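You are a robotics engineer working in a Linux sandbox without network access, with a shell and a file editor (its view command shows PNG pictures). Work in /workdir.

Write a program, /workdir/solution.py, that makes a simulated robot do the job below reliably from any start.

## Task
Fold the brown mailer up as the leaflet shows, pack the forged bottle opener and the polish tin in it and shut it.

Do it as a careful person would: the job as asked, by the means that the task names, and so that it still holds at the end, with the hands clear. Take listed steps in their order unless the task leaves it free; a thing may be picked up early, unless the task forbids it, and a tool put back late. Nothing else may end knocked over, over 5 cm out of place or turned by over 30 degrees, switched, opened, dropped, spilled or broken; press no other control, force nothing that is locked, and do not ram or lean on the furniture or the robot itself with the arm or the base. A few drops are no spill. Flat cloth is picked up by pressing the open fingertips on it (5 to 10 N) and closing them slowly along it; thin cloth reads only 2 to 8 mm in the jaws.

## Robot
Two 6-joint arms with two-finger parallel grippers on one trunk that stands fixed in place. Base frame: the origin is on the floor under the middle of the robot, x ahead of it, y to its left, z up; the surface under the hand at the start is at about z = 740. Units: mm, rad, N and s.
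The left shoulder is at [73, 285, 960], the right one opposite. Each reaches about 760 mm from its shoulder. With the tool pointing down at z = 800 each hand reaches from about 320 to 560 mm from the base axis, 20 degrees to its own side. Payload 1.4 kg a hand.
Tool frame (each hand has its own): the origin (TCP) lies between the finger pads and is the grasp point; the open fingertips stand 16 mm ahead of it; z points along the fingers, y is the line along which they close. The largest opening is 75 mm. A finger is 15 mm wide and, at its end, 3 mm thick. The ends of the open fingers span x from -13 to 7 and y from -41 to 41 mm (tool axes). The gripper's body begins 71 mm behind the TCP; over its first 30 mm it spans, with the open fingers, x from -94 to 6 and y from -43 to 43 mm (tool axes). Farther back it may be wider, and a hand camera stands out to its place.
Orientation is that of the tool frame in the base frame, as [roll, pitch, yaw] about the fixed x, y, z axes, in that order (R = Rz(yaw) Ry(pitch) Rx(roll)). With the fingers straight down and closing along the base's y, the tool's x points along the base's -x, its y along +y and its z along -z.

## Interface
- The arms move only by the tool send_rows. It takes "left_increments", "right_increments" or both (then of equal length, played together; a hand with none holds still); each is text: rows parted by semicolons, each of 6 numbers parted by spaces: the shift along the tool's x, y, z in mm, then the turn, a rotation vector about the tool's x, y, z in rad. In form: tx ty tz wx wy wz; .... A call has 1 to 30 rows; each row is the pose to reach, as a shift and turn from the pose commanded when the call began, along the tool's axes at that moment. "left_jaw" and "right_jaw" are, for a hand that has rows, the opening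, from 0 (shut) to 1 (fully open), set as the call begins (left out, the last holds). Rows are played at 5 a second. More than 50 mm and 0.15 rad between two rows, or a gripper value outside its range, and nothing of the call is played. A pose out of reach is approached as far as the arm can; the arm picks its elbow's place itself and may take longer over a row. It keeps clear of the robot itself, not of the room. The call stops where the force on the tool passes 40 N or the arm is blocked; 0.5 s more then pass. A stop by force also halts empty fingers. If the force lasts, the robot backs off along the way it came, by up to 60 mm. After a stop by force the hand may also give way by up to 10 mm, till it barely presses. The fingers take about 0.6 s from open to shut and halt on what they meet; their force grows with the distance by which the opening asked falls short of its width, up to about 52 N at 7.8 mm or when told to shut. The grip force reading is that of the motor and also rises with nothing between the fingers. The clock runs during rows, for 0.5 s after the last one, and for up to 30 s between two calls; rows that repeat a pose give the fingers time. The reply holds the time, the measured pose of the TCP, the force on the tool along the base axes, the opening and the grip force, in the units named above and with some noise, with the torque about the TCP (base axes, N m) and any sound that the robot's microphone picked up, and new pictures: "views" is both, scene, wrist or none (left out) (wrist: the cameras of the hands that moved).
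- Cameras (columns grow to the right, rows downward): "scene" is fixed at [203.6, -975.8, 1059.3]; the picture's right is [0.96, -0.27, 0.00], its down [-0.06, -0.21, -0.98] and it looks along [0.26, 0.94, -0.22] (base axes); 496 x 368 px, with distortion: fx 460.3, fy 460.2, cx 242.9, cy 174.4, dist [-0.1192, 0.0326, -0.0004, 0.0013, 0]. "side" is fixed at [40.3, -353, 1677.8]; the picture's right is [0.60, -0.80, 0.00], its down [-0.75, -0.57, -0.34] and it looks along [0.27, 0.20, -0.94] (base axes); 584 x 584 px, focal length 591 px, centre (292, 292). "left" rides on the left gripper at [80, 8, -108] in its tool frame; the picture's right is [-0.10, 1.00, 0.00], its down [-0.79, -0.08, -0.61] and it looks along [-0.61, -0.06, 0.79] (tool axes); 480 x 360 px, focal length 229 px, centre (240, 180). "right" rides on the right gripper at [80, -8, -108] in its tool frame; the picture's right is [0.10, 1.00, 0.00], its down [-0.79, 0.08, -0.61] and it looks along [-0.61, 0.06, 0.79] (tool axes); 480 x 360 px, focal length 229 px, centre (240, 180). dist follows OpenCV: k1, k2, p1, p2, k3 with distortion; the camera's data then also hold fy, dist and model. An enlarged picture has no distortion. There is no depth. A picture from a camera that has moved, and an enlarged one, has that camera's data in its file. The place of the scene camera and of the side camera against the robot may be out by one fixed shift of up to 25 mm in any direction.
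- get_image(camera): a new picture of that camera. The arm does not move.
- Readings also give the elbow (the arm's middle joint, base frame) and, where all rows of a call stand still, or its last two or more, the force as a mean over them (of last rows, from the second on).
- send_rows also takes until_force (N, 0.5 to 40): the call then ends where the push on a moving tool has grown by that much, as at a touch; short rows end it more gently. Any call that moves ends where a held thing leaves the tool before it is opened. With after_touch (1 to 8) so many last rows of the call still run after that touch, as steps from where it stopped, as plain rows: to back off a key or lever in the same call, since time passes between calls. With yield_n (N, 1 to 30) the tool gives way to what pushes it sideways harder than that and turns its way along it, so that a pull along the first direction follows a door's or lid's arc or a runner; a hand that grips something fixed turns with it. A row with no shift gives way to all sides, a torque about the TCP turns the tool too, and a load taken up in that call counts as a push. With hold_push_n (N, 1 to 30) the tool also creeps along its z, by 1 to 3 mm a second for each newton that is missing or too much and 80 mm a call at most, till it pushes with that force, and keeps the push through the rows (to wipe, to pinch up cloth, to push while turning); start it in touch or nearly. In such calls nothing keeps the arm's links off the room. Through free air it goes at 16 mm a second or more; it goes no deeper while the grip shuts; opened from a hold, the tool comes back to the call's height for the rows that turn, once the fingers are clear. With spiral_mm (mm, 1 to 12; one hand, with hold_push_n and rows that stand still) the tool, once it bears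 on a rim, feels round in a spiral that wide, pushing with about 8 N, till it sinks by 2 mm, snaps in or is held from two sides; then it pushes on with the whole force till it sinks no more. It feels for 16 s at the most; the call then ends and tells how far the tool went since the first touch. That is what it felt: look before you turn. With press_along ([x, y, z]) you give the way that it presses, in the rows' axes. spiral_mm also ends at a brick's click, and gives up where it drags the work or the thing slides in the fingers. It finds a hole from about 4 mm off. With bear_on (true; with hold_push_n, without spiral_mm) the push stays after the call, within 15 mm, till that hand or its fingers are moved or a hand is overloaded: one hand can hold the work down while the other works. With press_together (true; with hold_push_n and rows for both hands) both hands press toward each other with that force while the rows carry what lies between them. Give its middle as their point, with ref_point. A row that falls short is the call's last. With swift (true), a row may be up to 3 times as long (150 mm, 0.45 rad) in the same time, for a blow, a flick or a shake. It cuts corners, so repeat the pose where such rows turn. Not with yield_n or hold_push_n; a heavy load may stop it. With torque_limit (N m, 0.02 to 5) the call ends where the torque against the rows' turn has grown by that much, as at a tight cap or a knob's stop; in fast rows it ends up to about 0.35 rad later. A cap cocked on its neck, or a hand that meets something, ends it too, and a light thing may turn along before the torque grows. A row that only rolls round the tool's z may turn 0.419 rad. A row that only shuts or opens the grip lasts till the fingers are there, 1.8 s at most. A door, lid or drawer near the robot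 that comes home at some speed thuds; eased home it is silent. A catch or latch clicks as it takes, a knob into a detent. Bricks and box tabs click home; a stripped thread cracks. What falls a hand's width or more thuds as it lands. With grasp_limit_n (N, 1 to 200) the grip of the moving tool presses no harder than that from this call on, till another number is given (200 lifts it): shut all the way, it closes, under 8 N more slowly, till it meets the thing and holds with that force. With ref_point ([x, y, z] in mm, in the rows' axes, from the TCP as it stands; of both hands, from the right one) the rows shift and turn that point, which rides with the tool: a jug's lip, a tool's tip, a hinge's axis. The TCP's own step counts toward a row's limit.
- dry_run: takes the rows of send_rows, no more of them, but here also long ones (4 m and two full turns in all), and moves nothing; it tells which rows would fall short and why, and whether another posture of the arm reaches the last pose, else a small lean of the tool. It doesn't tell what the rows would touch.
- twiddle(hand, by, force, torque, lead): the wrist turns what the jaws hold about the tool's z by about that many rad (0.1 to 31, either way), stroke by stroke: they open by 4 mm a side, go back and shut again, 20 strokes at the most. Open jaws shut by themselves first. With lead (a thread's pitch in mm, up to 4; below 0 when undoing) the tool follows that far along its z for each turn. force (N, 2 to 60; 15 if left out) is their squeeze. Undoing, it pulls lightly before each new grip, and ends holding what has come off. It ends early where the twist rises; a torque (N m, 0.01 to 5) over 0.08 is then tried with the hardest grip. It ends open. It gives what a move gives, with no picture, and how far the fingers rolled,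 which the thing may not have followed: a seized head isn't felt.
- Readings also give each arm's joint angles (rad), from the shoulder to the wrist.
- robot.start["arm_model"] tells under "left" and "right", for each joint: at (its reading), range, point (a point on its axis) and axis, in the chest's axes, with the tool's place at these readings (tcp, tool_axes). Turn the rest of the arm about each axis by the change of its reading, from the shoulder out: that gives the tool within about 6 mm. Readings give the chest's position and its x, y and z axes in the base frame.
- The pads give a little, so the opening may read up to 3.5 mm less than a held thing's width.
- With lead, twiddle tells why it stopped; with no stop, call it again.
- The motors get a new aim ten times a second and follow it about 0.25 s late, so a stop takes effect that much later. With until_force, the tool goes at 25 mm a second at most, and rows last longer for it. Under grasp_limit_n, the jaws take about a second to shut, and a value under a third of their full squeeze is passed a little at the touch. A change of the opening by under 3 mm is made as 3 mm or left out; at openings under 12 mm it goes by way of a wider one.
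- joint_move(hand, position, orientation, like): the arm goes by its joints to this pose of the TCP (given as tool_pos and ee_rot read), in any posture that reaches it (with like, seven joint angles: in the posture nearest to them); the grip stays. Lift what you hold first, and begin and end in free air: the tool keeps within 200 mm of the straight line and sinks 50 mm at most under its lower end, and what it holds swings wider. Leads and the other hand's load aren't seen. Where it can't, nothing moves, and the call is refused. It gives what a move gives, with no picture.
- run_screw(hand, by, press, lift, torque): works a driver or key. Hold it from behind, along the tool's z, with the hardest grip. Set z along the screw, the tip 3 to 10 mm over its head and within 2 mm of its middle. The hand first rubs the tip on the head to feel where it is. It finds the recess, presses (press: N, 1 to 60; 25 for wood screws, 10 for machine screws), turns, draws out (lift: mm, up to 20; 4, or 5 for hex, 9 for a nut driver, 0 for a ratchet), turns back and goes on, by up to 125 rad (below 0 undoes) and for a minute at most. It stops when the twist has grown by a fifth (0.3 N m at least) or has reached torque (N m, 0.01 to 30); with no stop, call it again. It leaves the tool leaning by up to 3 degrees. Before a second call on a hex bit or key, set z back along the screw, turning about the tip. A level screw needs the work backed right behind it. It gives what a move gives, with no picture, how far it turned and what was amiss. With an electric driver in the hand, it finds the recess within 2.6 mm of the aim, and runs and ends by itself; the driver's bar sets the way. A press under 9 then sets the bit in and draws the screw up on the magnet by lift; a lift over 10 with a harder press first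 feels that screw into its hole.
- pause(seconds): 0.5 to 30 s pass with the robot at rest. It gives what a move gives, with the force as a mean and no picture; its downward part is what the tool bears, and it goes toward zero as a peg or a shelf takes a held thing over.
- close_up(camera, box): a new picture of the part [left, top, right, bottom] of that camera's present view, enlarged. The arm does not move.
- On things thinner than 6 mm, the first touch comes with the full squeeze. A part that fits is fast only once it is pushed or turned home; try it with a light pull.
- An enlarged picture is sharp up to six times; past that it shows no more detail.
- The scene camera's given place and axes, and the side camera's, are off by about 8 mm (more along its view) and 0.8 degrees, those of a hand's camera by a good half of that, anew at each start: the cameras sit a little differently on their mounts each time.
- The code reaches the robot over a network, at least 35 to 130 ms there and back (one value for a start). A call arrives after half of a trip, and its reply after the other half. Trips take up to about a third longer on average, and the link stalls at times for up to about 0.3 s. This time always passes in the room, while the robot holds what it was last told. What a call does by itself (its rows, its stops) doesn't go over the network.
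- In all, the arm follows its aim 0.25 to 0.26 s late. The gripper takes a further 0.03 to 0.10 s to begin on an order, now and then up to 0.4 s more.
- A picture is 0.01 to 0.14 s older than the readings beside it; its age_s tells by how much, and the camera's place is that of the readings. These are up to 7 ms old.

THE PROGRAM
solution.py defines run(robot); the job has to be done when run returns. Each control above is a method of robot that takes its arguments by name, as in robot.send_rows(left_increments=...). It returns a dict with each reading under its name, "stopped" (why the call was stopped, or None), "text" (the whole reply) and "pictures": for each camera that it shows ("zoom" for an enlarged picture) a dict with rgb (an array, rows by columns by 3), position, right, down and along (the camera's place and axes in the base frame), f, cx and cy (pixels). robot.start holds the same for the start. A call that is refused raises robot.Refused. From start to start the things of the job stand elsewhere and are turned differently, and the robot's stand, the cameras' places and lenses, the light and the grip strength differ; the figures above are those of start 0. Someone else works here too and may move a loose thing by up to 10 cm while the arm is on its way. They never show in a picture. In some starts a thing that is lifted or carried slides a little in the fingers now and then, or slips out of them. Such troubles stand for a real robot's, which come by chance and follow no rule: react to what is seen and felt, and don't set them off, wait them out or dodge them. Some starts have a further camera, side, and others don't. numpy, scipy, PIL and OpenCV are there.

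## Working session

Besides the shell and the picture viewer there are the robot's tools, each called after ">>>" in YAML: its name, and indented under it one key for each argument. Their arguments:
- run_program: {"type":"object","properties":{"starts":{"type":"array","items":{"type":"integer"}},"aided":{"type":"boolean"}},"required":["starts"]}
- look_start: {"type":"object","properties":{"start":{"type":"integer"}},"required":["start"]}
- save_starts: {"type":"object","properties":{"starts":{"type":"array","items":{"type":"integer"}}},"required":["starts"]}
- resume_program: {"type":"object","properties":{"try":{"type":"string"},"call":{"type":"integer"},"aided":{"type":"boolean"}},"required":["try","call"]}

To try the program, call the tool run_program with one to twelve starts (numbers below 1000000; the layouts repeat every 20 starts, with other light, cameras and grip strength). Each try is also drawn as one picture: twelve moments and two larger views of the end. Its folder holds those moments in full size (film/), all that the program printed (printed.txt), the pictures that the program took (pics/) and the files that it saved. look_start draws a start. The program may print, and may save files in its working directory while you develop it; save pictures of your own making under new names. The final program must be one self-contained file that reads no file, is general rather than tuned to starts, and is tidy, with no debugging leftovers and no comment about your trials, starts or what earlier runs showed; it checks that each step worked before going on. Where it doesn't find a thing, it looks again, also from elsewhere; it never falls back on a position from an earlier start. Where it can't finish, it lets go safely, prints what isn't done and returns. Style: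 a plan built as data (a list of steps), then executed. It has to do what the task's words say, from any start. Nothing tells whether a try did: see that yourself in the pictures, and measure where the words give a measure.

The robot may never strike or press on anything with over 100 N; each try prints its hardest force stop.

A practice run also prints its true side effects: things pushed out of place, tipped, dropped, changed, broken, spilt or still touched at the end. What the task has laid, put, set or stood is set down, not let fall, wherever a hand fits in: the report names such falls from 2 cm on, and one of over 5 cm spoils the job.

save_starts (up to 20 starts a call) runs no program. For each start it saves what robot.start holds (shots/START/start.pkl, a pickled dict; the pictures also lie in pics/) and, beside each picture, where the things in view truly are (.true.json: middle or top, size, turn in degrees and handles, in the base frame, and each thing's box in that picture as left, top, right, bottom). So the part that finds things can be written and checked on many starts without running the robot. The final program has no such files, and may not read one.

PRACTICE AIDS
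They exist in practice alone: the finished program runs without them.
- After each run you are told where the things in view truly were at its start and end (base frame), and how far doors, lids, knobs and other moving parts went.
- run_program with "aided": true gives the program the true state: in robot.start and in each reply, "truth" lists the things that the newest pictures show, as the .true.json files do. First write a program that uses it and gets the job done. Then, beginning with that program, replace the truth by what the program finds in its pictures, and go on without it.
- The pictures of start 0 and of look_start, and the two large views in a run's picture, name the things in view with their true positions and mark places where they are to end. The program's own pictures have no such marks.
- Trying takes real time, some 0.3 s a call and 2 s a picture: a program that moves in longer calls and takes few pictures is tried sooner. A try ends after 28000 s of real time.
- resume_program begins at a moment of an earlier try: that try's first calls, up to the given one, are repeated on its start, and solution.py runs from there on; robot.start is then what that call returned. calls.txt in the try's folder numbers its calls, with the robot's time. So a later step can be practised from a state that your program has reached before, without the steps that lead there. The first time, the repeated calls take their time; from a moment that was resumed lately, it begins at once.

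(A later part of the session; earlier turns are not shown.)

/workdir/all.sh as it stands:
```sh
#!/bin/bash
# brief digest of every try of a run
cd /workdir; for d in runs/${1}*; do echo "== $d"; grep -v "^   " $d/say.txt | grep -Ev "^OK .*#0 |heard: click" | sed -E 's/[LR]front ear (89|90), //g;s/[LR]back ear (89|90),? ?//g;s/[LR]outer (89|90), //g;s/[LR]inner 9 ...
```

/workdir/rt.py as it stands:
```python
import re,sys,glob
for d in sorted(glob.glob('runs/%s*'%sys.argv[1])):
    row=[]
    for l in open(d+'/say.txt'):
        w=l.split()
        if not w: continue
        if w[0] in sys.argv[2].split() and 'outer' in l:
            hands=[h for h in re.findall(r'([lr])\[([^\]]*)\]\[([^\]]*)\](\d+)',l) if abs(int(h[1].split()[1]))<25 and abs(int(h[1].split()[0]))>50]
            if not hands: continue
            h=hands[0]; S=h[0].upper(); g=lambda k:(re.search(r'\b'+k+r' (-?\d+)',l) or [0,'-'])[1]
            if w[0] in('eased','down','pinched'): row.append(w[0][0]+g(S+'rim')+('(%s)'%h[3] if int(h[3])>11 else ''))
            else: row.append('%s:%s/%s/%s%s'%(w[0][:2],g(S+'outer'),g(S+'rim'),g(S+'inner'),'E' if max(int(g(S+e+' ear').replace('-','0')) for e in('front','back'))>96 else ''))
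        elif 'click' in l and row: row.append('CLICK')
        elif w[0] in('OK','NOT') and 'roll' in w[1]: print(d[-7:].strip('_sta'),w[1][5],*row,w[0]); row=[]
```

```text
truly, at the start (base frame, mm): brown mailer middle [357.0, -27.0, 741.0], turned -95.0 degrees; forged bottle opener middle [454.0, -224.0, 750.0], turned -110.0 degrees; brown mailer inside top [361.0, -27.0, 743.0], turned -95.0 degrees; polish tin middle [462.0, 273.0, 750.0], turned 103.0 degrees; brown mailer right inner wall middle [340.0, -210.0, 741.0], turned to 0.0 degrees (shut 90.0, open 0.0); brown mailer right wall top middle [343.0, -181.0, 741.0], turned to 0.0 degrees (shut 90.0, open 0.0); brown mailer left inner wall middle [374.0, 156.0, 741.0], turned to 0.0 degrees (shut 90.0, open 0.0); brown mailer right outer wall middle [346.0, -151.0, 741.0], turned to -0.0 degrees (shut 90.0, open 0.0); brown mailer right front ear middle [265.0, -138.0, 741.0], turned to -0.0 degrees (shut 90.0, open 0.0); brown mailer left wall top middle [372.0, 127.0, 741.0], turned to 0.0 degrees (shut 90.0, open 0.0); brown mailer right back ear middle [427.0, -154.0, 741.0], turned to 0.0 degrees (shut 90.0, open 0.0)
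truly, at the end (base frame, mm): brown mailer middle [380.0, -13.0, 741.0], turned -90.0 degrees; forged bottle opener middle [396.0, -12.0, 753.0], turned -89.0 degrees; brown mailer inside top [384.0, -13.0, 743.0], turned -90.0 degrees; polish tin middle [356.0, -10.0, 753.0], turned 84.0 degrees; brown mailer left wall top middle [380.0, 82.0, 795.0], turned to 89.2 degrees (shut 90.0, open 0.0); brown mailer right wall top middle [380.0, -108.0, 794.0], turned to 92.6 degrees (shut 90.0, open 0.0); brown mailer left front ear middle [348.0, 82.0, 767.0], turned to 89.5 degrees (shut 90.0, open 0.0); brown mailer right front ear middle [348.0, -108.0, 767.0], turned to 89.5 degrees (shut 90.0, open 0.0); brown mailer left outer wall middle [380.0, 85.0, 768.0], turned to 89.5 degrees (shut 90.0, open 0.0); brown mailer right outer wall middle [380.0, -112.0, 768.0], turned to 89.5 degrees (shut 90.0, open 0.0); brown mailer left lid wing middle [380.0, 74.0, 773.0], turned to 90.4 degrees (shut 90.0, open 0.0); brown mailer left inner wall middle [380.0, 78.0, 769.0], turned to 90.0 degrees (shut 90.0, open 0.0); brown mailer right lid wing middle [380.0, -99.0, 773.0], turned to 92.8 degrees (shut 90.0, open 0.0); brown mailer right inner wall middle [380.0, -105.0, 768.0], turned to 86.6 degrees (shut 90.0, open 0.0); brown mailer left back ear middle [412.0, 82.0, 766.0], turned to 89.5 degrees (shut 90.0, open 0.0); brown mailer right back ear middle [411.0, -108.0, 766.0], turned to 89.5 degrees (shut 90.0, open 0.0)
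truly, parts that move: brown mailer right inner wall turns from 90 (shut) to 0 (open) degrees: 0 at the start, 0 to 110.9 on the way, 86.6 at the end; brown mailer right wall top turns from 90 (shut) to 0 (open) degrees: 0 at the start, -0.3 to 98.9 on the way, 92.6 at the end; brown mailer left inner wall turns from 90 (shut) to 0 (open) degrees: 0 at the start, -0.1 to 103.4 on the way, 90 at the end; brown mailer right outer wall turns from 90 (shut) to 0 (open) degrees: -0 at the start, -0.2 to 90.5 on the way, 89.5 at the end; brown mailer right front ear turns from 90 (shut) to 0 (open) degrees: -0 at the start, -10.1 to 149.8 on the way, 89.5 at the end; brown mailer left wall top turns from 90 (shut) to 0 (open) degrees: 0 at the start, -0.3 to 97 on the way, 89.2 at the end; brown mailer right back ear turns from 90 (shut) to 0 (open) degrees: 0 at the start, 0 to 156.2 on the way, 89.5 at the end; brown mailer left front ear turns from 90 (shut) to 0 (open) degrees: -0 at the start, -10.1 to 149.4 on the way, 89.5 at the end

start 30: the program ran to its end; ended at 1010 s after 482 calls; force stops 0; side effects: none; picture: runs/095_start30/film.png
truly, at the start (base frame, mm): brown mailer middle [275.0, -103.0, 741.0], turned -58.0 degrees; forged bottle opener middle [425.0, -325.0, 750.0], turned -113.0 degrees; brown mailer inside top [278.0, -101.0, 743.0], turned -58.0 degrees; polish tin middle [292.0, 208.0, 750.0], turned -74.0 degrees; brown mailer left back ear middle [280.0, 41.0, 741.0], turned to 0.0 degrees (shut 90.0, open 0.0); brown mailer right front ear middle [270.0, -248.0, 741.0], turned to -0.0 degrees (shut 90.0, open 0.0); brown mailer right outer wall middle [342.0, -209.0, 741.0], turned to -0.0 degrees (shut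 90.0, open 0.0); brown mailer right wall top middle [358.0, -234.0, 741.0], turned to 0.0 degrees (shut 90.0, open 0.0); brown mailer right inner wall middle [374.0, -259.0, 741.0], turned to 0.0 degrees (shut 90.0, open 0.0); brown mailer left outer wall middle [208.0, 2.0, 741.0], turned to -0.0 degrees (shut 90.0, open 0.0); brown mailer left wall top middle [192.0, 27.0, 741.0], turned to 0.0 degrees (shut 90.0, open 0.0); brown mailer left lid wing middle [358.0, 75.0, 741.0], turned to 0.0 degrees (shut 90.0, open 0.0); brown mailer left inner wall middle [176.0, 52.0, 741.0], turned to 0.0 degrees (shut 90.0, open 0.0); brown mailer back wall middle [345.0, -59.0, 741.0], turned to -0.0 degrees (shut 90.0, open 0.0); brown mailer right back ear middle [408.0, -160.0, 741.0], turned to 0.0 degrees (shut 90.0, open 0.0); brown mailer front wall middle [205.0, -148.0, 741.0], turned to 0.0 degrees (shut 90.0, open 0.0)
truly, at the end (base frame, mm): brown mailer middle [385.0, -9.0, 741.0], turned -90.0 degrees; forged bottle opener middle [401.0, -12.0, 753.0], turned -89.0 degrees; brown mailer inside top [389.0, -9.0, 743.0], turned -90.0 degrees; polish tin middle [361.0, -9.0, 753.0], turned -96.0 degrees; brown mailer right wall top middle [384.0, -105.0, 794.0], turned to 91.9 degrees (shut 90.0, open 0.0); brown mailer left wall top middle [385.0, 86.0, 794.0], turned to 92.0 degrees (shut 90.0, open 0.0); brown mailer right front ear middle [352.0, -104.0, 767.0], turned to 89.5 degrees (shut 90.0, open 0.0); brown mailer right outer wall middle [384.0, -108.0, 768.0], turned to 89.5 degrees (shut 90.0, open 0.0); brown mailer left outer wall middle [385.0, 89.0, 768.0], turned to 89.5 degrees (shut 90.0, open 0.0); brown mailer right lid wing middle [384.0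, -96.0, 773.0], turned to 91.9 degrees (shut 90.0, open 0.0); brown mailer right inner wall middle [384.0, -101.0, 768.0], turned to 87.3 degrees (shut 90.0, open 0.0); brown mailer left lid wing middle [385.0, 77.0, 773.0], turned to 91.5 degrees (shut 90.0, open 0.0); brown mailer left inner wall middle [385.0, 82.0, 768.0], turned to 87.2 degrees (shut 90.0, open 0.0); brown mailer right back ear middle [415.0, -105.0, 766.0], turned to 89.5 degrees (shut 90.0, open 0.0); brown mailer left back ear middle [416.0, 86.0, 766.0], turned to 89.5 degrees (shut 90.0, open 0.0); brown mailer lid middle [385.0, -9.0, 792.0], turned to 91.0 degrees (shut 90.0, open 0.0)
truly, parts that move: brown mailer left back ear turns from 90 (shut) to 0 (open) degrees: 0 at the start, -0.1 to 153.7 on the way, 89.5 at the end; brown mailer right front ear turns from 90 (shut) to 0 (open) degrees: -0 at the start, -9.9 to 150 on the way, 89.5 at the end; brown mailer right outer wall turns from 90 (shut) to 0 (open) degrees: -0 at the start, -0.1 to 90.5 on the way, 89.5 at the end; brown mailer right wall top turns from 90 (shut) to 0 (open) degrees: 0 at the start, -0.3 to 99.3 on the way, 91.9 at the end; brown mailer right inner wall turns from 90 (shut) to 0 (open) degrees: 0 at the start, -0.5 to 109 on the way, 87.3 at the end; brown mailer left outer wall turns from 90 (shut) to 0 (open) degrees: -0 at the start, -0.2 to 90.5 on the way, 89.5 at the end; brown mailer left wall top turns from 90 (shut) to 0 (open) degrees: 0 at the start, 0 to 98.3 on the way, 92 at the end; brown mailer left lid wing turns from 90 (shut) to 0 (open) degrees: 0 at the start, 0 to 154.2 on the way, 91.5 at the end

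start 33: the program ran to its end; ended at 1079 s after 499 calls; force stops 0; side effects: none; picture: runs/095_start33/film.png
truly, at the start (base frame, mm): brown mailer middle [419.0, 140.0, 741.0], turned -122.0 degrees; forged bottle opener middle [497.0, -238.0, 750.0], turned -73.0 degrees; brown mailer inside top [423.0, 138.0, 743.0], turned -122.0 degrees; polish tin middle [622.0, 400.0, 750.0], turned 5.0 degrees; brown mailer left front ear middle [413.0, 285.0, 741.0], turned to -0.0 degrees (shut 90.0, open 0.0); brown mailer front wall middle [349.0, 183.0, 741.0], turned to 0.0 degrees (shut 90.0, open 0.0)
truly, at the end (base frame, mm): brown mailer middle [396.0, -5.0, 741.0], turned -93.0 degrees; forged bottle opener middle [415.0, -1.0, 753.0], turned 87.0 degrees; brown mailer inside top [400.0, -5.0, 743.0], turned -93.0 degrees; polish tin middle [371.0, -5.0, 753.0], turned -20.0 degrees; brown mailer right wall top middle [392.0, -100.0, 795.0], turned to 85.7 degrees (shut 90.0, open 0.0); brown mailer left wall top middle [400.0, 90.0, 794.0], turned to 92.3 degrees (shut 90.0, open 0.0); brown mailer right front ear middle [360.0, -99.0, 767.0], turned to 89.5 degrees (shut 90.0, open 0.0); brown mailer left front ear middle [368.0, 91.0, 767.0], turned to 89.5 degrees (shut 90.0, open 0.0); brown mailer right outer wall middle [392.0, -104.0, 768.0], turned to 89.5 degrees (shut 90.0, open 0.0); brown mailer right lid wing middle [392.0, -92.0, 773.0], turned to 91.1 degrees (shut 90.0, open 0.0); brown mailer right inner wall middle [392.0, -97.0, 769.0], turned to 93.5 degrees (shut 90.0, open 0.0); brown mailer left outer wall middle [400.0, 93.0, 768.0], turned to 89.5 degrees (shut 90.0, open 0.0); brown mailer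 left lid wing middle [400.0, 82.0, 773.0], turned to 90.3 degrees (shut 90.0, open 0.0); brown mailer left inner wall middle [400.0, 86.0, 768.0], turned to 86.9 degrees (shut 90.0, open 0.0); brown mailer right back ear middle [423.0, -102.0, 766.0], turned to 89.5 degrees (shut 90.0, open 0.0); brown mailer left back ear middle [431.0, 88.0, 766.0], turned to 89.5 degrees (shut 90.0, open 0.0)
truly, parts that move: brown mailer left front ear turns from 90 (shut) to 0 (open) degrees: -0 at the start, -10.9 to 150.2 on the way, 89.5 at the end; brown mailer front wall turns from 90 (shut) to 0 (open) degrees: 0 at the start, 0 to 141.5 on the way, 89 at the end; brown mailer right front ear turns from 90 (shut) to 0 (open) degrees: -0 at the start, -10.9 to 149.7 on the way, 89.5 at the end; brown mailer left outer wall turns from 90 (shut) to 0 (open) degrees: -0 at the start, -0.3 to 90.5 on the way, 89.5 at the end; brown mailer right outer wall turns from 90 (shut) to 0 (open) degrees: -0 at the start, -0.2 to 90.5 on the way, 89.5 at the end; brown mailer left wall top turns from 90 (shut) to 0 (open) degrees: 0 at the start, -0.4 to 98.3 on the way, 92.3 at the end; brown mailer right inner wall turns from 90 (shut) to 0 (open) degrees: 0 at the start, -0.5 to 106.8 on the way, 93.5 at the end; brown mailer right wall top turns from 90 (shut) to 0 (open) degrees: 0 at the start, -0.2 to 99.3 on the way, 85.7 at the end

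start 34: the program ran to its end; ended at 975 s after 462 calls; force stops 0; side effects: none; picture: runs/095_start34/film.png
truly, at the start (base frame, mm): brown mailer middle [334.0, -61.0, 741.0], turned -73.0 degrees; forged bottle opener middle [376.0, -364.0, 750.0], turned -136.0 degrees; brown mailer inside top [337.0, -60.0, 743.0], turned -73.0 degrees; polish tin middle [304.0, 308.0, 750.0], turned 63.0 degrees; brown mailer left wall top middle [287.0, 87.0, 741.0], turned to 0.0 degrees (shut 90.0, open 0.0); brown mailer left inner wall middle [278.0, 115.0, 741.0], turned to 0.0 degrees (shut 90.0, open 0.0); brown mailer left outer wall middle [296.0, 58.0, 741.0], turned to -0.0 degrees (shut 90.0, open 0.0); brown mailer left front ear middle [220.0, 29.0, 741.0], turned to -0.0 degrees (shut 90.0, open 0.0); brown mailer left back ear middle [376.0, 78.0, 741.0], turned to 0.0 degrees (shut 90.0, open 0.0); brown mailer front wall middle [255.0, -86.0, 741.0], turned to 0.0 degrees (shut 90.0, open 0.0); brown mailer back wall middle [413.0, -36.0, 741.0], turned to -0.0 degrees (shut 90.0, open 0.0); brown mailer left lid wing middle [460.0, 90.0, 741.0], turned to 0.0 degrees (shut 90.0, open 0.0); brown mailer lid middle [491.0, -12.0, 741.0], turned to -0.0 degrees (shut 90.0, open 0.0); brown mailer right inner wall middle [389.0, -237.0, 741.0], turned to 0.0 degrees (shut 90.0, open 0.0); brown mailer right front ear middle [291.0, -199.0, 741.0], turned to -0.0 degrees (shut 90.0, open 0.0); brown mailer right outer wall middle [371.0, -180.0, 741.0], turned to -0.0 degrees (shut 90.0, open 0.0)
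truly, at the end (base frame, mm): brown mailer middle [386.0, -9.0, 741.0], turned -90.0 degrees; forged bottle opener middle [403.0, -13.0, 753.0], turned -88.0 degrees; brown mailer inside top [390.0, -9.0, 743.0], turned -90.0 degrees; polish tin middle [365.0, -7.0, 753.0], turned 3.0 degrees; brown mailer left wall top middle [386.0, 86.0, 794.0], turned to 92.3 degrees (shut 90.0, open 0.0); brown mailer right wall top middle [385.0, -105.0, 795.0], turned to 86.7 degrees (shut 90.0, open 0.0); brown mailer left front ear middle [354.0, 86.0, 767.0], turned to 89.5 degrees (shut 90.0, open 0.0); brown mailer left outer wall middle [386.0, 89.0, 768.0], turned to 89.5 degrees (shut 90.0, open 0.0); brown mailer right front ear middle [353.0, -104.0, 767.0], turned to 89.5 degrees (shut 90.0, open 0.0); brown mailer right outer wall middle [385.0, -108.0, 768.0], turned to 89.5 degrees (shut 90.0, open 0.0); brown mailer left lid wing middle [386.0, 77.0, 773.0], turned to 91.7 degrees (shut 90.0, open 0.0); brown mailer left inner wall middle [386.0, 82.0, 768.0], turned to 86.9 degrees (shut 90.0, open 0.0); brown mailer right lid wing middle [385.0, -96.0, 773.0], turned to 90.2 degrees (shut 90.0, open 0.0); brown mailer right inner wall middle [385.0, -101.0, 769.0], turned to 92.5 degrees (shut 90.0, open 0.0); brown mailer left back ear middle [418.0, 86.0, 766.0], turned to 89.5 degrees (shut 90.0, open 0.0); brown mailer right back ear middle [416.0, -105.0, 766.0], turned to 89.5 degrees (shut 90.0, open 0.0)
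truly, parts that move: brown mailer left wall top turns from 90 (shut) to 0 (open) degrees: 0 at the start, -0.2 to 97.9 on the way, 92.3 at the end; brown mailer left inner wall turns from 90 (shut) to 0 (open) degrees: 0 at the start, -0.4 to 110.2 on the way, 86.9 at the end; brown mailer left outer wall turns from 90 (shut) to 0 (open) degrees: -0 at the start, -0.2 to 90.5 on the way, 89.5 at the end; brown mailer left front ear turns from 90 (shut) to 0 (open) degrees: -0 at the start, -10.4 to 149.6 on the way, 89.5 at the end; brown mailer left back ear turns from 90 (shut) to 0 (open) degrees: 0 at the start, 0 to 157.2 on the way, 89.5 at the end; brown mailer front wall turns from 90 (shut) to 0 (open) degrees: 0 at the start, 0 to 141.3 on the way, 89 at the end; brown mailer back wall turns from 90 (shut) to 0 (open) degrees: -0 at the start, -0 to 91.5 on the way, 91.4 at the end; brown mailer left lid wing turns from 90 (shut) to 0 (open) degrees: 0 at the start, 0 to 154.6 on the way, 91.7 at the end

start 35: the program ran to its end; ended at 707 s after 307 calls; force stops 0; side effects: none; picture: runs/095_start35/film.png
truly, at the start (base frame, mm): brown mailer middle [355.0, -3.0, 741.0], turned -125.0 degrees; forged bottle opener middle [337.0, -317.0, 750.0], turned -11.0 degrees; brown mailer inside top [358.0, -5.0, 743.0], turned -125.0 degrees; polish tin middle [284.0, 318.0, 750.0], turned -5.0 degrees; brown mailer right back ear middle [353.0, -148.0, 741.0], turned to 0.0 degrees (shut 90.0, open 0.0); brown mailer left front ear middle [358.0, 142.0, 741.0], turned to -0.0 degrees (shut 90.0, open 0.0); brown mailer right lid wing middle [429.0, -186.0, 741.0], turned to 0.0 degrees (shut 90.0, open 0.0); brown mailer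 front wall middle [288.0, 45.0, 741.0], turned to 0.0 degrees (shut 90.0, open 0.0); brown mailer right outer wall middle [283.0, -105.0, 741.0], turned to -0.0 degrees (shut 90.0, open 0.0); brown mailer right wall top middle [266.0, -129.0, 741.0], turned to 0.0 degrees (shut 90.0, open 0.0); brown mailer right inner wall middle [249.0, -153.0, 741.0], turned to 0.0 degrees (shut 90.0, open 0.0); brown mailer left outer wall middle [427.0, 99.0, 741.0], turned to -0.0 degrees (shut 90.0, open 0.0); brown mailer left wall top middle [445.0, 123.0, 741.0], turned to 0.0 degrees (shut 90.0, open 0.0); brown mailer back wall middle [423.0, -51.0, 741.0], turned to -0.0 degrees (shut 90.0, open 0.0); brown mailer left inner wall middle [462.0, 147.0, 741.0], turned to 0.0 degrees (shut 90.0, open 0.0); brown mailer lid middle [489.0, -98.0, 741.0], turned to -0.0 degrees (shut 90.0, open 0.0)
truly, at the end (base frame, mm): brown mailer middle [388.0, -10.0, 742.0], turned -91.0 degrees; forged bottle opener middle [337.0, -317.0, 750.0], turned -11.0 degrees; brown mailer inside top [392.0, -10.0, 743.0], turned -91.0 degrees; polish tin middle [284.0, 318.0, 750.0], turned -5.0 degrees; brown mailer right inner wall middle [384.0, -184.0, 765.0], turned to 18.4 degrees (shut 90.0, open 0.0); brown mailer left inner wall middle [392.0, 166.0, 763.0], turned to 16.3 degrees (shut 90.0, open 0.0); brown mailer right wall top middle [384.0, -164.0, 743.0], turned to 30.5 degrees (shut 90.0, open 0.0); brown mailer right front ear middle [352.0, -105.0, 769.0], turned to 88.7 degrees (shut 90.0, open 0.0); brown mailer left front ear middle [356.0, 86.0, 769.0], turned to 88.7 degrees (shut 90.0, open 0.0); brown mailer left wall top middle [392.0, 144.0, 743.0], turned to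 27.1 degrees (shut 90.0, open 0.0); brown mailer right outer wall middle [385.0, -135.0, 742.0], turned to 0.0 degrees (shut 90.0, open 0.0); brown mailer left outer wall middle [391.0, 115.0, 741.0], turned to -0.0 degrees (shut 90.0, open 0.0); brown mailer right back ear middle [447.0, -106.0, 776.0], turned to 89.9 degrees (shut 90.0, open 0.0); brown mailer left back ear middle [452.0, 83.0, 776.0], turned to 89.9 degrees (shut 90.0, open 0.0); brown mailer right lid wing middle [530.0, -120.0, 807.0], turned to 0.1 degrees (shut 90.0, open 0.0); brown mailer left lid wing middle [535.0, 93.0, 807.0], turned to 0.2 degrees (shut 90.0, open 0.0)
truly, parts that move: brown mailer right back ear turns from 90 (shut) to 0 (open) degrees: 0 at the start, -0.1 to 154 on the way, 89.9 at the end; brown mailer left front ear turns from 90 (shut) to 0 (open) degrees: -0 at the start, -11.5 to 149.5 on the way, 88.7 at the end; brown mailer right lid wing turns from 90 (shut) to 0 (open) degrees: 0 at the start, 0 to 0.2 on the way, 0.1 at the end; brown mailer front wall turns from 90 (shut) to 0 (open) degrees: 0 at the start, 0 to 141.8 on the way, 84.8 at the end; brown mailer right outer wall turns from 90 (shut) to 0 (open) degrees: -0 at the start, -0.2 to 4.7 on the way, 0 at the end; brown mailer right wall top turns from 90 (shut) to 0 (open) degrees: 0 at the start, -0.2 to 65.2 on the way, 30.5 at the end; brown mailer right inner wall turns from 90 (shut) to 0 (open) degrees: 0 at the start, -0.5 to 43.8 on the way, 18.4 at the end; brown mailer left outer wall turns from 90 (shut) to 0 (open) degrees: -0 at the start, -0.2 to 4.5 on the way, -0 at the end

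start 36: the program ran to its end; ended at 732 s after 314 calls; force stops 0; side effects: none; picture: runs/095_start36/film.png
truly, at the start (base frame, mm): brown mailer middle [290.0, -8.0, 741.0], turned -96.0 degrees; forged bottle opener middle [375.0, -376.0, 750.0], turned -163.0 degrees; brown mailer inside top [294.0, -8.0, 743.0], turned -96.0 degrees; polish tin middle [353.0, 273.0, 750.0], turned -117.0 degrees; brown mailer left outer wall middle [303.0, 116.0, 741.0], turned to -0.0 degrees (shut 90.0, open 0.0); brown mailer left wall top middle [305.0, 146.0, 741.0], turned to 0.0 degrees (shut 90.0, open 0.0); brown mailer left back ear middle [383.0, 103.0, 741.0], turned to 0.0 degrees (shut 90.0, open 0.0); brown mailer left inner wall middle [308.0, 175.0, 741.0], turned to 0.0 degrees (shut 90.0, open 0.0); brown mailer right outer wall middle [278.0, -132.0, 741.0], turned to -0.0 degrees (shut 90.0, open 0.0); brown mailer left front ear middle [221.0, 119.0, 741.0], turned to -0.0 degrees (shut 90.0, open 0.0); brown mailer right wall top middle [275.0, -162.0, 741.0], turned to 0.0 degrees (shut 90.0, open 0.0); brown mailer back wall middle [373.0, -16.0, 741.0], turned to -0.0 degrees (shut 90.0, open 0.0); brown mailer right inner wall middle [272.0, -191.0, 741.0], turned to 0.0 degrees (shut 90.0, open 0.0); brown mailer right back ear middle [360.0, -135.0, 741.0], turned to 0.0 degrees (shut 90.0, open 0.0); brown mailer left lid wing middle [466.0, 82.0, 741.0], turned to 0.0 degrees (shut 90.0, open 0.0); brown mailer front wall middle [208.0, 0.0, 741.0], turned to 0.0 degrees (shut 90.0, open 0.0)
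truly, at the end (base frame, mm): brown mailer middle [374.0, -7.0, 742.0], turned -92.0 degrees; forged bottle opener middle [375.0, -376.0, 750.0], turned -163.0 degrees; brown mailer inside top [378.0, -8.0, 743.0], turned -92.0 degrees; polish tin middle [388.0, 375.0, 750.0], turned -117.0 degrees; brown mailer right inner wall middle [367.0, -183.0, 763.0], turned to 18.0 degrees (shut 90.0, open 0.0); brown mailer left inner wall middle [382.0, 167.0, 764.0], turned to 18.9 degrees (shut 90.0, open 0.0); brown mailer right wall top middle [368.0, -162.0, 743.0], turned to 27.6 degrees (shut 90.0, open 0.0); brown mailer left front ear middle [344.0, 89.0, 769.0], turned to 88.5 degrees (shut 90.0, open 0.0); brown mailer right front ear middle [336.0, -101.0, 769.0], turned to 88.6 degrees (shut 90.0, open 0.0); brown mailer left wall top middle [381.0, 147.0, 743.0], turned to 28.6 degrees (shut 90.0, open 0.0); brown mailer right outer wall middle [369.0, -132.0, 742.0], turned to -0.0 degrees (shut 90.0, open 0.0); brown mailer left outer wall middle [380.0, 117.0, 741.0], turned to -0.0 degrees (shut 90.0, open 0.0); brown mailer right back ear middle [431.0, -105.0, 777.0], turned to 90.4 degrees (shut 90.0, open 0.0); brown mailer left back ear middle [439.0, 85.0, 777.0], turned to 89.9 degrees (shut 90.0, open 0.0); brown mailer right lid wing middle [512.0, -120.0, 809.0], turned to 0.3 degrees (shut 90.0, open 0.0); brown mailer left lid wing middle [521.0, 93.0, 809.0], turned to 0.2 degrees (shut 90.0, open 0.0)
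truly, parts that move: brown mailer left outer wall turns from 90 (shut) to 0 (open) degrees: -0 at the start, -0.1 to 6.1 on the way, -0 at the end; brown mailer left wall top turns from 90 (shut) to 0 (open) degrees: 0 at the start, -0.3 to 61.2 on the way, 28.6 at the end; brown mailer left back ear turns from 90 (shut) to 0 (open) degrees: 0 at the start, 0 to 155.1 on the way, 89.9 at the end; brown mailer left inner wall turns from 90 (shut) to 0 (open) degrees: 0 at the start, -0.2 to 44.1 on the way, 18.9 at the end; brown mailer right outer wall turns from 90 (shut) to 0 (open) degrees: -0 at the start, -0.1 to 3 on the way, -0 at the end; brown mailer left front ear turns from 90 (shut) to 0 (open) degrees: -0 at the start, -11 to 149.2 on the way, 88.5 at the end; brown mailer right wall top turns from 90 (shut) to 0 (open) degrees: 0 at the start, -0.2 to 59.9 on the way, 27.6 at the end; brown mailer back wall turns from 90 (shut) to 0 (open) degrees: -0 at the start, -0.1 to 64.7 on the way, 38.8 at the end

start 37: the program ran to its end; ended at 707 s after 299 calls; force stops 1, the hardest at 40 N; side effects: none; picture: runs/095_start37/film.png
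truly, at the start (base frame, mm): brown mailer middle [316.0, 44.0, 741.0], turned -97.0 degrees; forged bottle opener middle [301.0, -338.0, 750.0], turned 132.0 degrees; brown mailer inside top [320.0, 44.0, 743.0], turned -97.0 degrees; polish tin middle [479.0, 299.0, 750.0], turned -37.0 degrees; brown mailer right wall top middle [297.0, -110.0, 741.0], turned to 0.0 degrees (shut 90.0, open 0.0); brown mailer right outer wall middle [301.0, -80.0, 741.0], turned to -0.0 degrees (shut 90.0, open 0.0); brown mailer left outer wall middle [331.0, 168.0, 741.0], turned to -0.0 degrees (shut 90.0, open 0.0); brown mailer right inner wall middle [294.0, -139.0, 741.0], turned to 0.0 degrees (shut 90.0, open 0.0); brown mailer right back ear middle [383.0, -85.0, 741.0], turned to 0.0 degrees (shut 90.0, open 0.0); brown mailer left wall top middle [335.0, 198.0, 741.0], turned to 0.0 degrees (shut 90.0, open 0.0); brown mailer left front ear middle [250.0, 173.0, 741.0], turned to -0.0 degrees (shut 90.0, open 0.0); brown mailer left back ear middle [412.0, 153.0, 741.0], turned to 0.0 degrees (shut 90.0, open 0.0); brown mailer right front ear middle [220.0, -65.0, 741.0], turned to -0.0 degrees (shut 90.0, open 0.0); brown mailer left inner wall middle [339.0, 227.0, 741.0], turned to 0.0 degrees (shut 90.0, open 0.0); brown mailer front wall middle [234.0, 54.0, 741.0], turned to 0.0 degrees (shut 90.0, open 0.0); brown mailer back wall middle [399.0, 34.0, 741.0], turned to -0.0 degrees (shut 90.0, open 0.0)
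truly, at the end (base frame, mm): brown mailer middle [388.0, -9.0, 742.0], turned -91.0 degrees; forged bottle opener middle [301.0, -338.0, 750.0], turned 132.0 degrees; brown mailer inside top [392.0, -9.0, 743.0], turned -91.0 degrees; polish tin middle [479.0, 299.0, 750.0], turned -37.0 degrees; brown mailer left inner wall middle [391.0, 167.0, 764.0], turned to 16.0 degrees (shut 90.0, open 0.0); brown mailer right inner wall middle [384.0, -185.0, 763.0], turned to 19.0 degrees (shut 90.0, open 0.0); brown mailer left front ear middle [355.0, 87.0, 769.0], turned to 88.9 degrees (shut 90.0, open 0.0); brown mailer left wall top middle [390.0, 146.0, 743.0], turned to 29.7 degrees (shut 90.0, open 0.0); brown mailer right wall top middle [385.0, -163.0, 743.0], turned to 26.1 degrees (shut 90.0, open 0.0); brown mailer right front ear middle [352.0, -104.0, 769.0], turned to 88.9 degrees (shut 90.0, open 0.0); brown mailer left outer wall middle [390.0, 116.0, 741.0], turned to -0.0 degrees (shut 90.0, open 0.0); brown mailer right outer wall middle [385.0, -134.0, 742.0], turned to -0.0 degrees (shut 90.0, open 0.0); brown mailer right back ear middle [447.0, -105.0, 777.0], turned to 89.7 degrees (shut 90.0, open 0.0); brown mailer left back ear middle [450.0, 85.0, 777.0], turned to 89.3 degrees (shut 90.0, open 0.0); brown mailer right lid wing middle [528.0, -117.0, 809.0], turned to 0.1 degrees (shut 90.0, open 0.0); brown mailer left lid wing middle [532.0, 95.0, 809.0], turned to 0.2 degrees (shut 90.0, open 0.0)
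truly, parts that move: brown mailer right wall top turns from 90 (shut) to 0 (open) degrees: 0 at the start, -0.2 to 56.8 on the way, 26.1 at the end; brown mailer right outer wall turns from 90 (shut) to 0 (open) degrees: -0 at the start, -0.1 to 7.1 on the way, -0 at the end; brown mailer left outer wall turns from 90 (shut) to 0 (open) degrees: -0 at the start, -0.2 to 1 on the way, -0 at the end; brown mailer right inner wall turns from 90 (shut) to 0 (open) degrees: 0 at the start, -0.4 to 44.6 on the way, 19 at the end; brown mailer right back ear turns from 90 (shut) to 0 (open) degrees: 0 at the start, 0 to 151.8 on the way, 89.7 at the end; brown mailer left wall top turns from 90 (shut) to 0 (open) degrees: 0 at the start, -0.3 to 64.5 on the way, 29.7 at the end; brown mailer left front ear turns from 90 (shut) to 0 (open) degrees: -0 at the start, -10.2 to 149.8 on the way, 88.9 at the end; brown mailer left back ear turns from 90 (shut) to 0 (open) degrees: 0 at the start, 0 to 153.6 on the way, 89.3 at the end

start 38: the program ran to its end; ended at 1018 s after 482 calls; force stops 1, the hardest at 40 N; side effects: none; picture: runs/095_start38/film.png
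truly, at the start (base frame, mm): brown mailer middle [315.0, 104.0, 741.0], turned -107.0 degrees; forged bottle opener middle [204.0, -232.0, 750.0], turned -86.0 degrees; brown mailer inside top [319.0, 103.0, 743.0], turned -107.0 degrees; polish tin middle [509.0, 340.0, 750.0], turned -7.0 degrees; brown mailer right wall top middle [270.0, -44.0, 741.0], turned to 0.0 degrees (shut 90.0, open 0.0); brown mailer right inner wall middle [262.0, -72.0, 741.0], turned to 0.0 degrees (shut 90.0, open 0.0); brown mailer right outer wall middle [279.0, -16.0, 741.0], turned to -0.0 degrees (shut 90.0, open 0.0); brown mailer right back ear middle [359.0, -34.0, 741.0], turned to 0.0 degrees (shut 90.0, open 0.0); brown mailer right front ear middle [202.0, 13.0, 741.0], turned to -0.0 degrees (shut 90.0, open 0.0); brown mailer right lid wing middle [443.0, -46.0, 741.0], turned to 0.0 degrees (shut 90.0, open 0.0); brown mailer back wall middle [395.0, 80.0, 741.0], turned to -0.0 degrees (shut 90.0, open 0.0); brown mailer front wall middle [236.0, 128.0, 741.0], turned to 0.0 degrees (shut 90.0, open 0.0); brown mailer lid middle [473.0, 56.0, 741.0], turned to -0.0 degrees (shut 90.0, open 0.0); brown mailer left outer wall middle [351.0, 224.0, 741.0], turned to -0.0 degrees (shut 90.0, open 0.0); brown mailer tuck flap middle [547.0, 34.0, 741.0], turned to -0.0 degrees (shut 90.0, open 0.0); brown mailer left back ear middle [428.0, 195.0, 741.0], turned to 0.0 degrees (shut 90.0, open 0.0)
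truly, at the end (base frame, mm): brown mailer middle [387.0, -4.0, 741.0], turned -88.0 degrees; forged bottle opener middle [404.0, 1.0, 753.0], turned 92.0 degrees; polish tin middle [362.0, -2.0, 753.0], turned -6.0 degrees; brown mailer left wall top middle [384.0, 91.0, 795.0], turned to 89.0 degrees (shut 90.0, open 0.0); brown mailer right wall top middle [390.0, -100.0, 795.0], turned to 87.8 degrees (shut 90.0, open 0.0); brown mailer right front ear middle [357.0, -100.0, 767.0], turned to 89.5 degrees (shut 90.0, open 0.0); brown mailer left front ear middle [352.0, 90.0, 767.0], turned to 89.5 degrees (shut 90.0, open 0.0); brown mailer left outer wall middle [384.0, 94.0, 768.0], turned to 89.5 degrees (shut 90.0, open 0.0); brown mailer right outer wall middle [390.0, -103.0, 768.0], turned to 89.5 degrees (shut 90.0, open 0.0); brown mailer left lid wing middle [384.0, 82.0, 773.0], turned to 91.8 degrees (shut 90.0, open 0.0); brown mailer left inner wall middle [384.0, 87.0, 769.0], turned to 90.3 degrees (shut 90.0, open 0.0); brown mailer right lid wing middle [389.0, -91.0, 773.0], turned to 92.6 degrees (shut 90.0, open 0.0); brown mailer right inner wall middle [389.0, -96.0, 769.0], turned to 91.4 degrees (shut 90.0, open 0.0); brown mailer left back ear middle [416.0, 92.0, 766.0], turned to 89.5 degrees (shut 90.0, open 0.0); brown mailer right back ear middle [421.0, -99.0, 766.0], turned to 89.5 degrees (shut 90.0, open 0.0); brown mailer lid middle [387.0, -4.0, 792.0], turned to 91.0 degrees (shut 90.0, open 0.0)
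truly, parts that move: brown mailer right wall top turns from 90 (shut) to 0 (open) degrees: 0 at the start, -0.3 to 99.3 on the way, 87.8 at the end; brown mailer right inner wall turns from 90 (shut) to 0 (open) degrees: 0 at the start, -0.1 to 107.6 on the way, 91.4 at the end; brown mailer right outer wall turns from 90 (shut) to 0 (open) degrees: -0 at the start, -0.1 to 90.5 on the way, 89.5 at the end; brown mailer right back ear turns from 90 (shut) to 0 (open) degrees: 0 at the start, 0 to 154.1 on the way, 89.5 at the end; brown mailer right front ear turns from 90 (shut) to 0 (open) degrees: -0 at the start, -10.6 to 149.7 on the way, 89.5 at the end; brown mailer right lid wing turns from 90 (shut) to 0 (open) degrees: 0 at the start, 0 to 156 on the way, 92.6 at the end; brown mailer back wall turns from 90 (shut) to 0 (open) degrees: -0 at the start, -0.1 to 91.5 on the way, 91.4 at the end; brown mailer front wall turns from 90 (shut) to 0 (open) degrees: 0 at the start, 0 to 141.4 on the way, 89 at the end

start 39: the program ran to its end; ended at 1067 s after 504 calls; force stops 1, the hardest at 40 N; side effects: none; picture: runs/095_start39/film.png
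truly, at the start (base frame, mm): brown mailer middle [286.0, -60.0, 741.0], turned -116.0 degrees; forged bottle opener middle [241.0, -283.0, 750.0], turned 164.0 degrees; brown mailer inside top [289.0, -61.0, 743.0], turned -116.0 degrees; polish tin middle [398.0, 396.0, 750.0], turned 135.0 degrees; brown mailer right back ear middle [307.0, -203.0, 741.0], turned to 0.0 degrees (shut 90.0, open 0.0); brown mailer right outer wall middle [231.0, -172.0, 741.0], turned to -0.0 degrees (shut 90.0, open 0.0); brown mailer back wall middle [360.0, -96.0, 741.0], turned to -0.0 degrees (shut 90.0, open 0.0); brown mailer right wall top middle [218.0, -199.0, 741.0], turned to 0.0 degrees (shut 90.0, open 0.0); brown mailer right lid wing middle [388.0, -227.0, 741.0], turned to 0.0 degrees (shut 90.0, open 0.0); brown mailer right inner wall middle [205.0, -225.0, 741.0], turned to 0.0 degrees (shut 90.0, open 0.0); brown mailer lid middle [434.0, -131.0, 741.0], turned to -0.0 degrees (shut 90.0, open 0.0); brown mailer left front ear middle [264.0, 84.0, 741.0], turned to -0.0 degrees (shut 90.0, open 0.0); brown mailer right front ear middle [160.0, -132.0, 741.0], turned to -0.0 degrees (shut 90.0, open 0.0); brown mailer left inner wall middle [366.0, 106.0, 741.0], turned to 0.0 degrees (shut 90.0, open 0.0); brown mailer left wall top middle [353.0, 80.0, 741.0], turned to 0.0 degrees (shut 90.0, open 0.0); brown mailer front wall middle [211.0, -23.0, 741.0], turned to 0.0 degrees (shut 90.0, open 0.0)
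truly, at the end (base frame, mm): brown mailer middle [383.0, -6.0, 741.0], turned -90.0 degrees; forged bottle opener middle [398.0, -9.0, 753.0], turned -90.0 degrees; brown mailer inside top [387.0, -6.0, 743.0], turned -90.0 degrees; polish tin middle [361.0, -5.0, 753.0], turned 115.0 degrees; brown mailer right wall top middle [383.0, -101.0, 795.0], turned to 86.4 degrees (shut 90.0, open 0.0); brown mailer left wall top middle [383.0, 89.0, 794.0], turned to 92.0 degrees (shut 90.0, open 0.0); brown mailer right front ear middle [351.0, -101.0, 767.0], turned to 89.5 degrees (shut 90.0, open 0.0); brown mailer left front ear middle [351.0, 89.0, 767.0], turned to 89.5 degrees (shut 90.0, open 0.0); brown mailer right outer wall middle [383.0, -104.0, 768.0], turned to 89.5 degrees (shut 90.0, open 0.0); brown mailer left outer wall middle [383.0, 93.0, 768.0], turned to 89.5 degrees (shut 90.0, open 0.0); brown mailer right lid wing middle [383.0, -93.0, 773.0], turned to 90.2 degrees (shut 90.0, open 0.0); brown mailer right inner wall middle [383.0, -97.0, 769.0], turned to 92.8 degrees (shut 90.0, open 0.0); brown mailer left lid wing middle [383.0, 81.0, 773.0], turned to 90.5 degrees (shut 90.0, open 0.0); brown mailer left inner wall middle [383.0, 85.0, 768.0], turned to 87.3 degrees (shut 90.0, open 0.0); brown mailer right back ear middle [414.0, -101.0, 766.0], turned to 89.5 degrees (shut 90.0, open 0.0); brown mailer left back ear middle [415.0, 89.0, 766.0], turned to 89.5 degrees (shut 90.0, open 0.0)
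truly, parts that move: brown mailer right back ear turns from 90 (shut) to 0 (open) degrees: 0 at the start, -0.1 to 155.1 on the way, 89.5 at the end; brown mailer right outer wall turns from 90 (shut) to 0 (open) degrees: -0 at the start, -0.1 to 90.5 on the way, 89.5 at the end; brown mailer back wall turns from 90 (shut) to 0 (open) degrees: -0 at the start, -0.3 to 91.5 on the way, 91.4 at the end; brown mailer right wall top turns from 90 (shut) to 0 (open) degrees: 0 at the start, -0.2 to 99.2 on the way, 86.4 at the end; brown mailer right lid wing turns from 90 (shut) to 0 (open) degrees: 0 at the start, 0 to 152.2 on the way, 90.2 at the end; brown mailer right inner wall turns from 90 (shut) to 0 (open) degrees: 0 at the start, -0.2 to 110.1 on the way, 92.8 at the end; brown mailer lid turns from 90 (shut) to 0 (open) degrees: -0 at the start, -3.4 to 91 on the way, 90.9 at the end; brown mailer left front ear turns from 90 (shut) to 0 (open) degrees: -0 at the start, -7.7 to 149.5 on the way, 89.5 at the end
```

```bash
cd /workdir; ./all.sh 095 150 | grep -v "^NOT pa\|^real\|^$\|^DONE"; python3 rt.py 095 "creased 45 55 65 pinched eased down"
```

```text
== runs/095_start22
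NOT crease_front_ear r #0 n=264 0.76 [379 -10 -92.] Rfront ear 0/89 Rinner 28/18
 TROUBLE crease_front_ear r 274 the right hand has missed the card []
NOT crease_front_ear r #1 n=283 0.76 [378 -10 -92.] Rfront ear -0/89 Rinner 28/18
 TROUBLE crease_front_ear r 293 the right hand has missed the card []
NOT crease_front_ear r #2 n=302 0.77 [379 -10 -92.] Rfront ear -0/89 Rinner 28/18
FAILED could not fold the right front ear
== runs/095_start24
 tray opener 0 2060 1.0
 tray tin 2060 92 1.0
== runs/095_start25
 tray opener 0 1968 1.0
 TROUBLE pack t 388 the tin is not in the hand ['pack:1413']
 tray tin 2052 296 1.0
== runs/095_start27
NOT bring_home #0 n=64 0.91 [318 -3 -93.]
OK bring_home #1 n=74 0.90 [314 -2 -92.]
 tray opener 0 1600 1.0
 tray tin 2076 348 1.0
== runs/095_start30
 tray opener 0 1700 1.0
 tray tin 2044 388 1.0
== runs/095_start33
 tray opener 0 1692 1.0
 tray tin 2040 532 1.0
== runs/095_start34
 TROUBLE crease_front 194 left : row 1 (row 1: the arm can't take that pose from this ['crease_front:1690', 'move:1009']
 tray opener 0 1948 1.0
 tray tin 2080 484 1.0
== runs/095_start35
NOT bring_home #0 n=25 0.87 [314 8 -96.]
OK bring_home #1 n=36 0.88 [307 1 -92.]
NOT crease_front_ear r #0 n=246 0.72 [376 -8 -91.] Rfront ear -0/89 Rinner 29/18
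 TROUBLE crease_front_ear r 256 the right hand has missed the card []
NOT crease_front_ear r #1 n=265 0.75 [377 -9 -91.] Rfront ear -0/89 Rinner 29/18
 TROUBLE crease_front_ear r 275 the right hand has missed the card []
NOT crease_front_ear r #2 n=284 0.73 [376 -9 -91.] Rfront ear -0/89 Rinner 28/18
FAILED could not fold the right front ear
== runs/095_start36
NOT crease_front_ear r #0 n=253 0.84 [373 -9 -92.] Rfront ear -0/89
 TROUBLE crease_front_ear r 263 the right hand has missed the card []
NOT crease_front_ear r #1 n=272 0.82 [373 -9 -92.] Rfront ear -0/89
 TROUBLE crease_front_ear r 282 the right hand has missed the card []
NOT crease_front_ear r #2 n=291 0.79 [373 -8 -92.] Rfront ear 0/89
FAILED could not fold the right front ear
== runs/095_start37
 TROUBLE bring_home 19 stopped in row 4 (right hand): 40 N ['bring_home:1491', 'drag_blank:1529']
NOT crease_front_ear r #0 n=238 0.72 [381 -8 -91.] Louter -10/-0 Linner 38/16 Rfront ear -0/89
 TROUBLE crease_front_ear r 248 the right hand has missed the card []
NOT crease_front_ear r #1 n=257 0.72 [381 -8 -91.] Louter -10/-0 Linner 38/16 Rfront ear -1/89
 TROUBLE crease_front_ear r 267 the right hand has missed the card []
NOT crease_front_ear r #2 n=276 0.74 [382 -8 -91.] Louter -10/-0 Linner 37/16 Rfront ear -1/89
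FAILED could not fold the right front ear
== runs/095_start38
 TROUBLE bring_home 43 stopped in row 5 (right hand): 40 N ['bring_home:1491', 'drag_blank:1529']
NOT bring_home #0 n=52 0.92 [301 40 -96.]
OK bring_home #1 n=63 0.90 [304 5 -91.]
 tray opener 0 1916 1.0
 tray tin 2036 588 1.0
== runs/095_start39
NOT bring_home #0 n=51 0.89 [307 -8 -95.]
OK bring_home #1 n=62 0.87 [310 -3 -92.]
 TROUBLE roll_second_side 341 stopped in row 2 (left hand): 40 N ['roll_second_side:1853', 'roll:1782', 'turn_inner_wall:1767', 'move:1009']
NOT roll_second_side #0 n=352 0.72 [383 -5 -91.] /92 Linner 96/87 Router 51/51 Rrim 16/28 Rinner 31/17
OK roll_second_side #1 n=384 0.80 [384 -6 -91.] /92 Linner 96/87
 tray opener 0 2136 1.0
 tray tin 2092 736 1.0
rt24 f cr:90/73/25 45:90/95/38 55:90/98/53 65:89/98/55 p69 e70(14) d70 p76 e79(13) CLICK d81 OK
rt24 s cr:90/70/45 45:90/97/44 55:90/99/51 65:89/98/55 p71 e70(13) CLICK d83 OK
rt25 f cr:90/70/42 45:90/93/46 55:90/95/54 65:90/98/57 p72 e79(12) CLICK d82 OK
rt25 s cr:90/65/32 45:90/99/34 55:90/99/47 65:90/99/56 p71 e70(12) CLICK d81 OK
rt27 f cr:90/70/30 45:90/93/41 55:90/96/53 65:89/97/56 p77 CLICK e81(13) d83 OK
rt27 s cr:90/65/49 45:90/98/44 55:90/99/51 65:90/99/56 p69 e77(12) CLICK d80 OK
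rt30 f cr:90/76/30 45:90/93/41 55:90/96/52 65:90/98/53 p68 e70(13) CLICK d80 OK
rt30 s cr:90/66/32 45:90/99/34 55:90/99/48 65:90/99/52 p71 e70(12) CLICK d80 OK
rt33 f cr:90/67/27 45:90/95/38 55:90/98/50 65:90/98/56 p68 e71(13) CLICK d81 OK
rt33 s cr:90/80/30 45:90/99/37 55:90/99/49 65:90/99/53 p73 CLICK e81(12) d83 OK
rt34 f cr:89/71/25 45:90/93/35 55:90/97/48 65:89/98/56 p70 e69(13) d69 p72 e71(13) d79 CLICK p80 e80(13) d81 OK
rt34 s cr:90/73/27 45:90/99/35 55:90/99/48 65:90/99/55 p69 e70(14) CLICK d81 OK
rt38 f cr:90/63/32 45:90/93/40 55:90/97/48 65:90/98/55 p72 CLICK e81(13) d83 OK
rt38 s cr:90/64/32 45:90/99/37 55:90/99/50 65:90/99/52 p73 e80(13) CLICK d82 OK
rt39 f cr:90/64/30 45:90/89/39 55:90/93/51 65:90/96/54 p70 e70(12) CLICK d81 OK
rt39 s NOT
rt39 s cr:90/75/29 45:90/99/34 55:90/99/47 65:90/99/54 p70 e69(12) CLICK d81 OK
```

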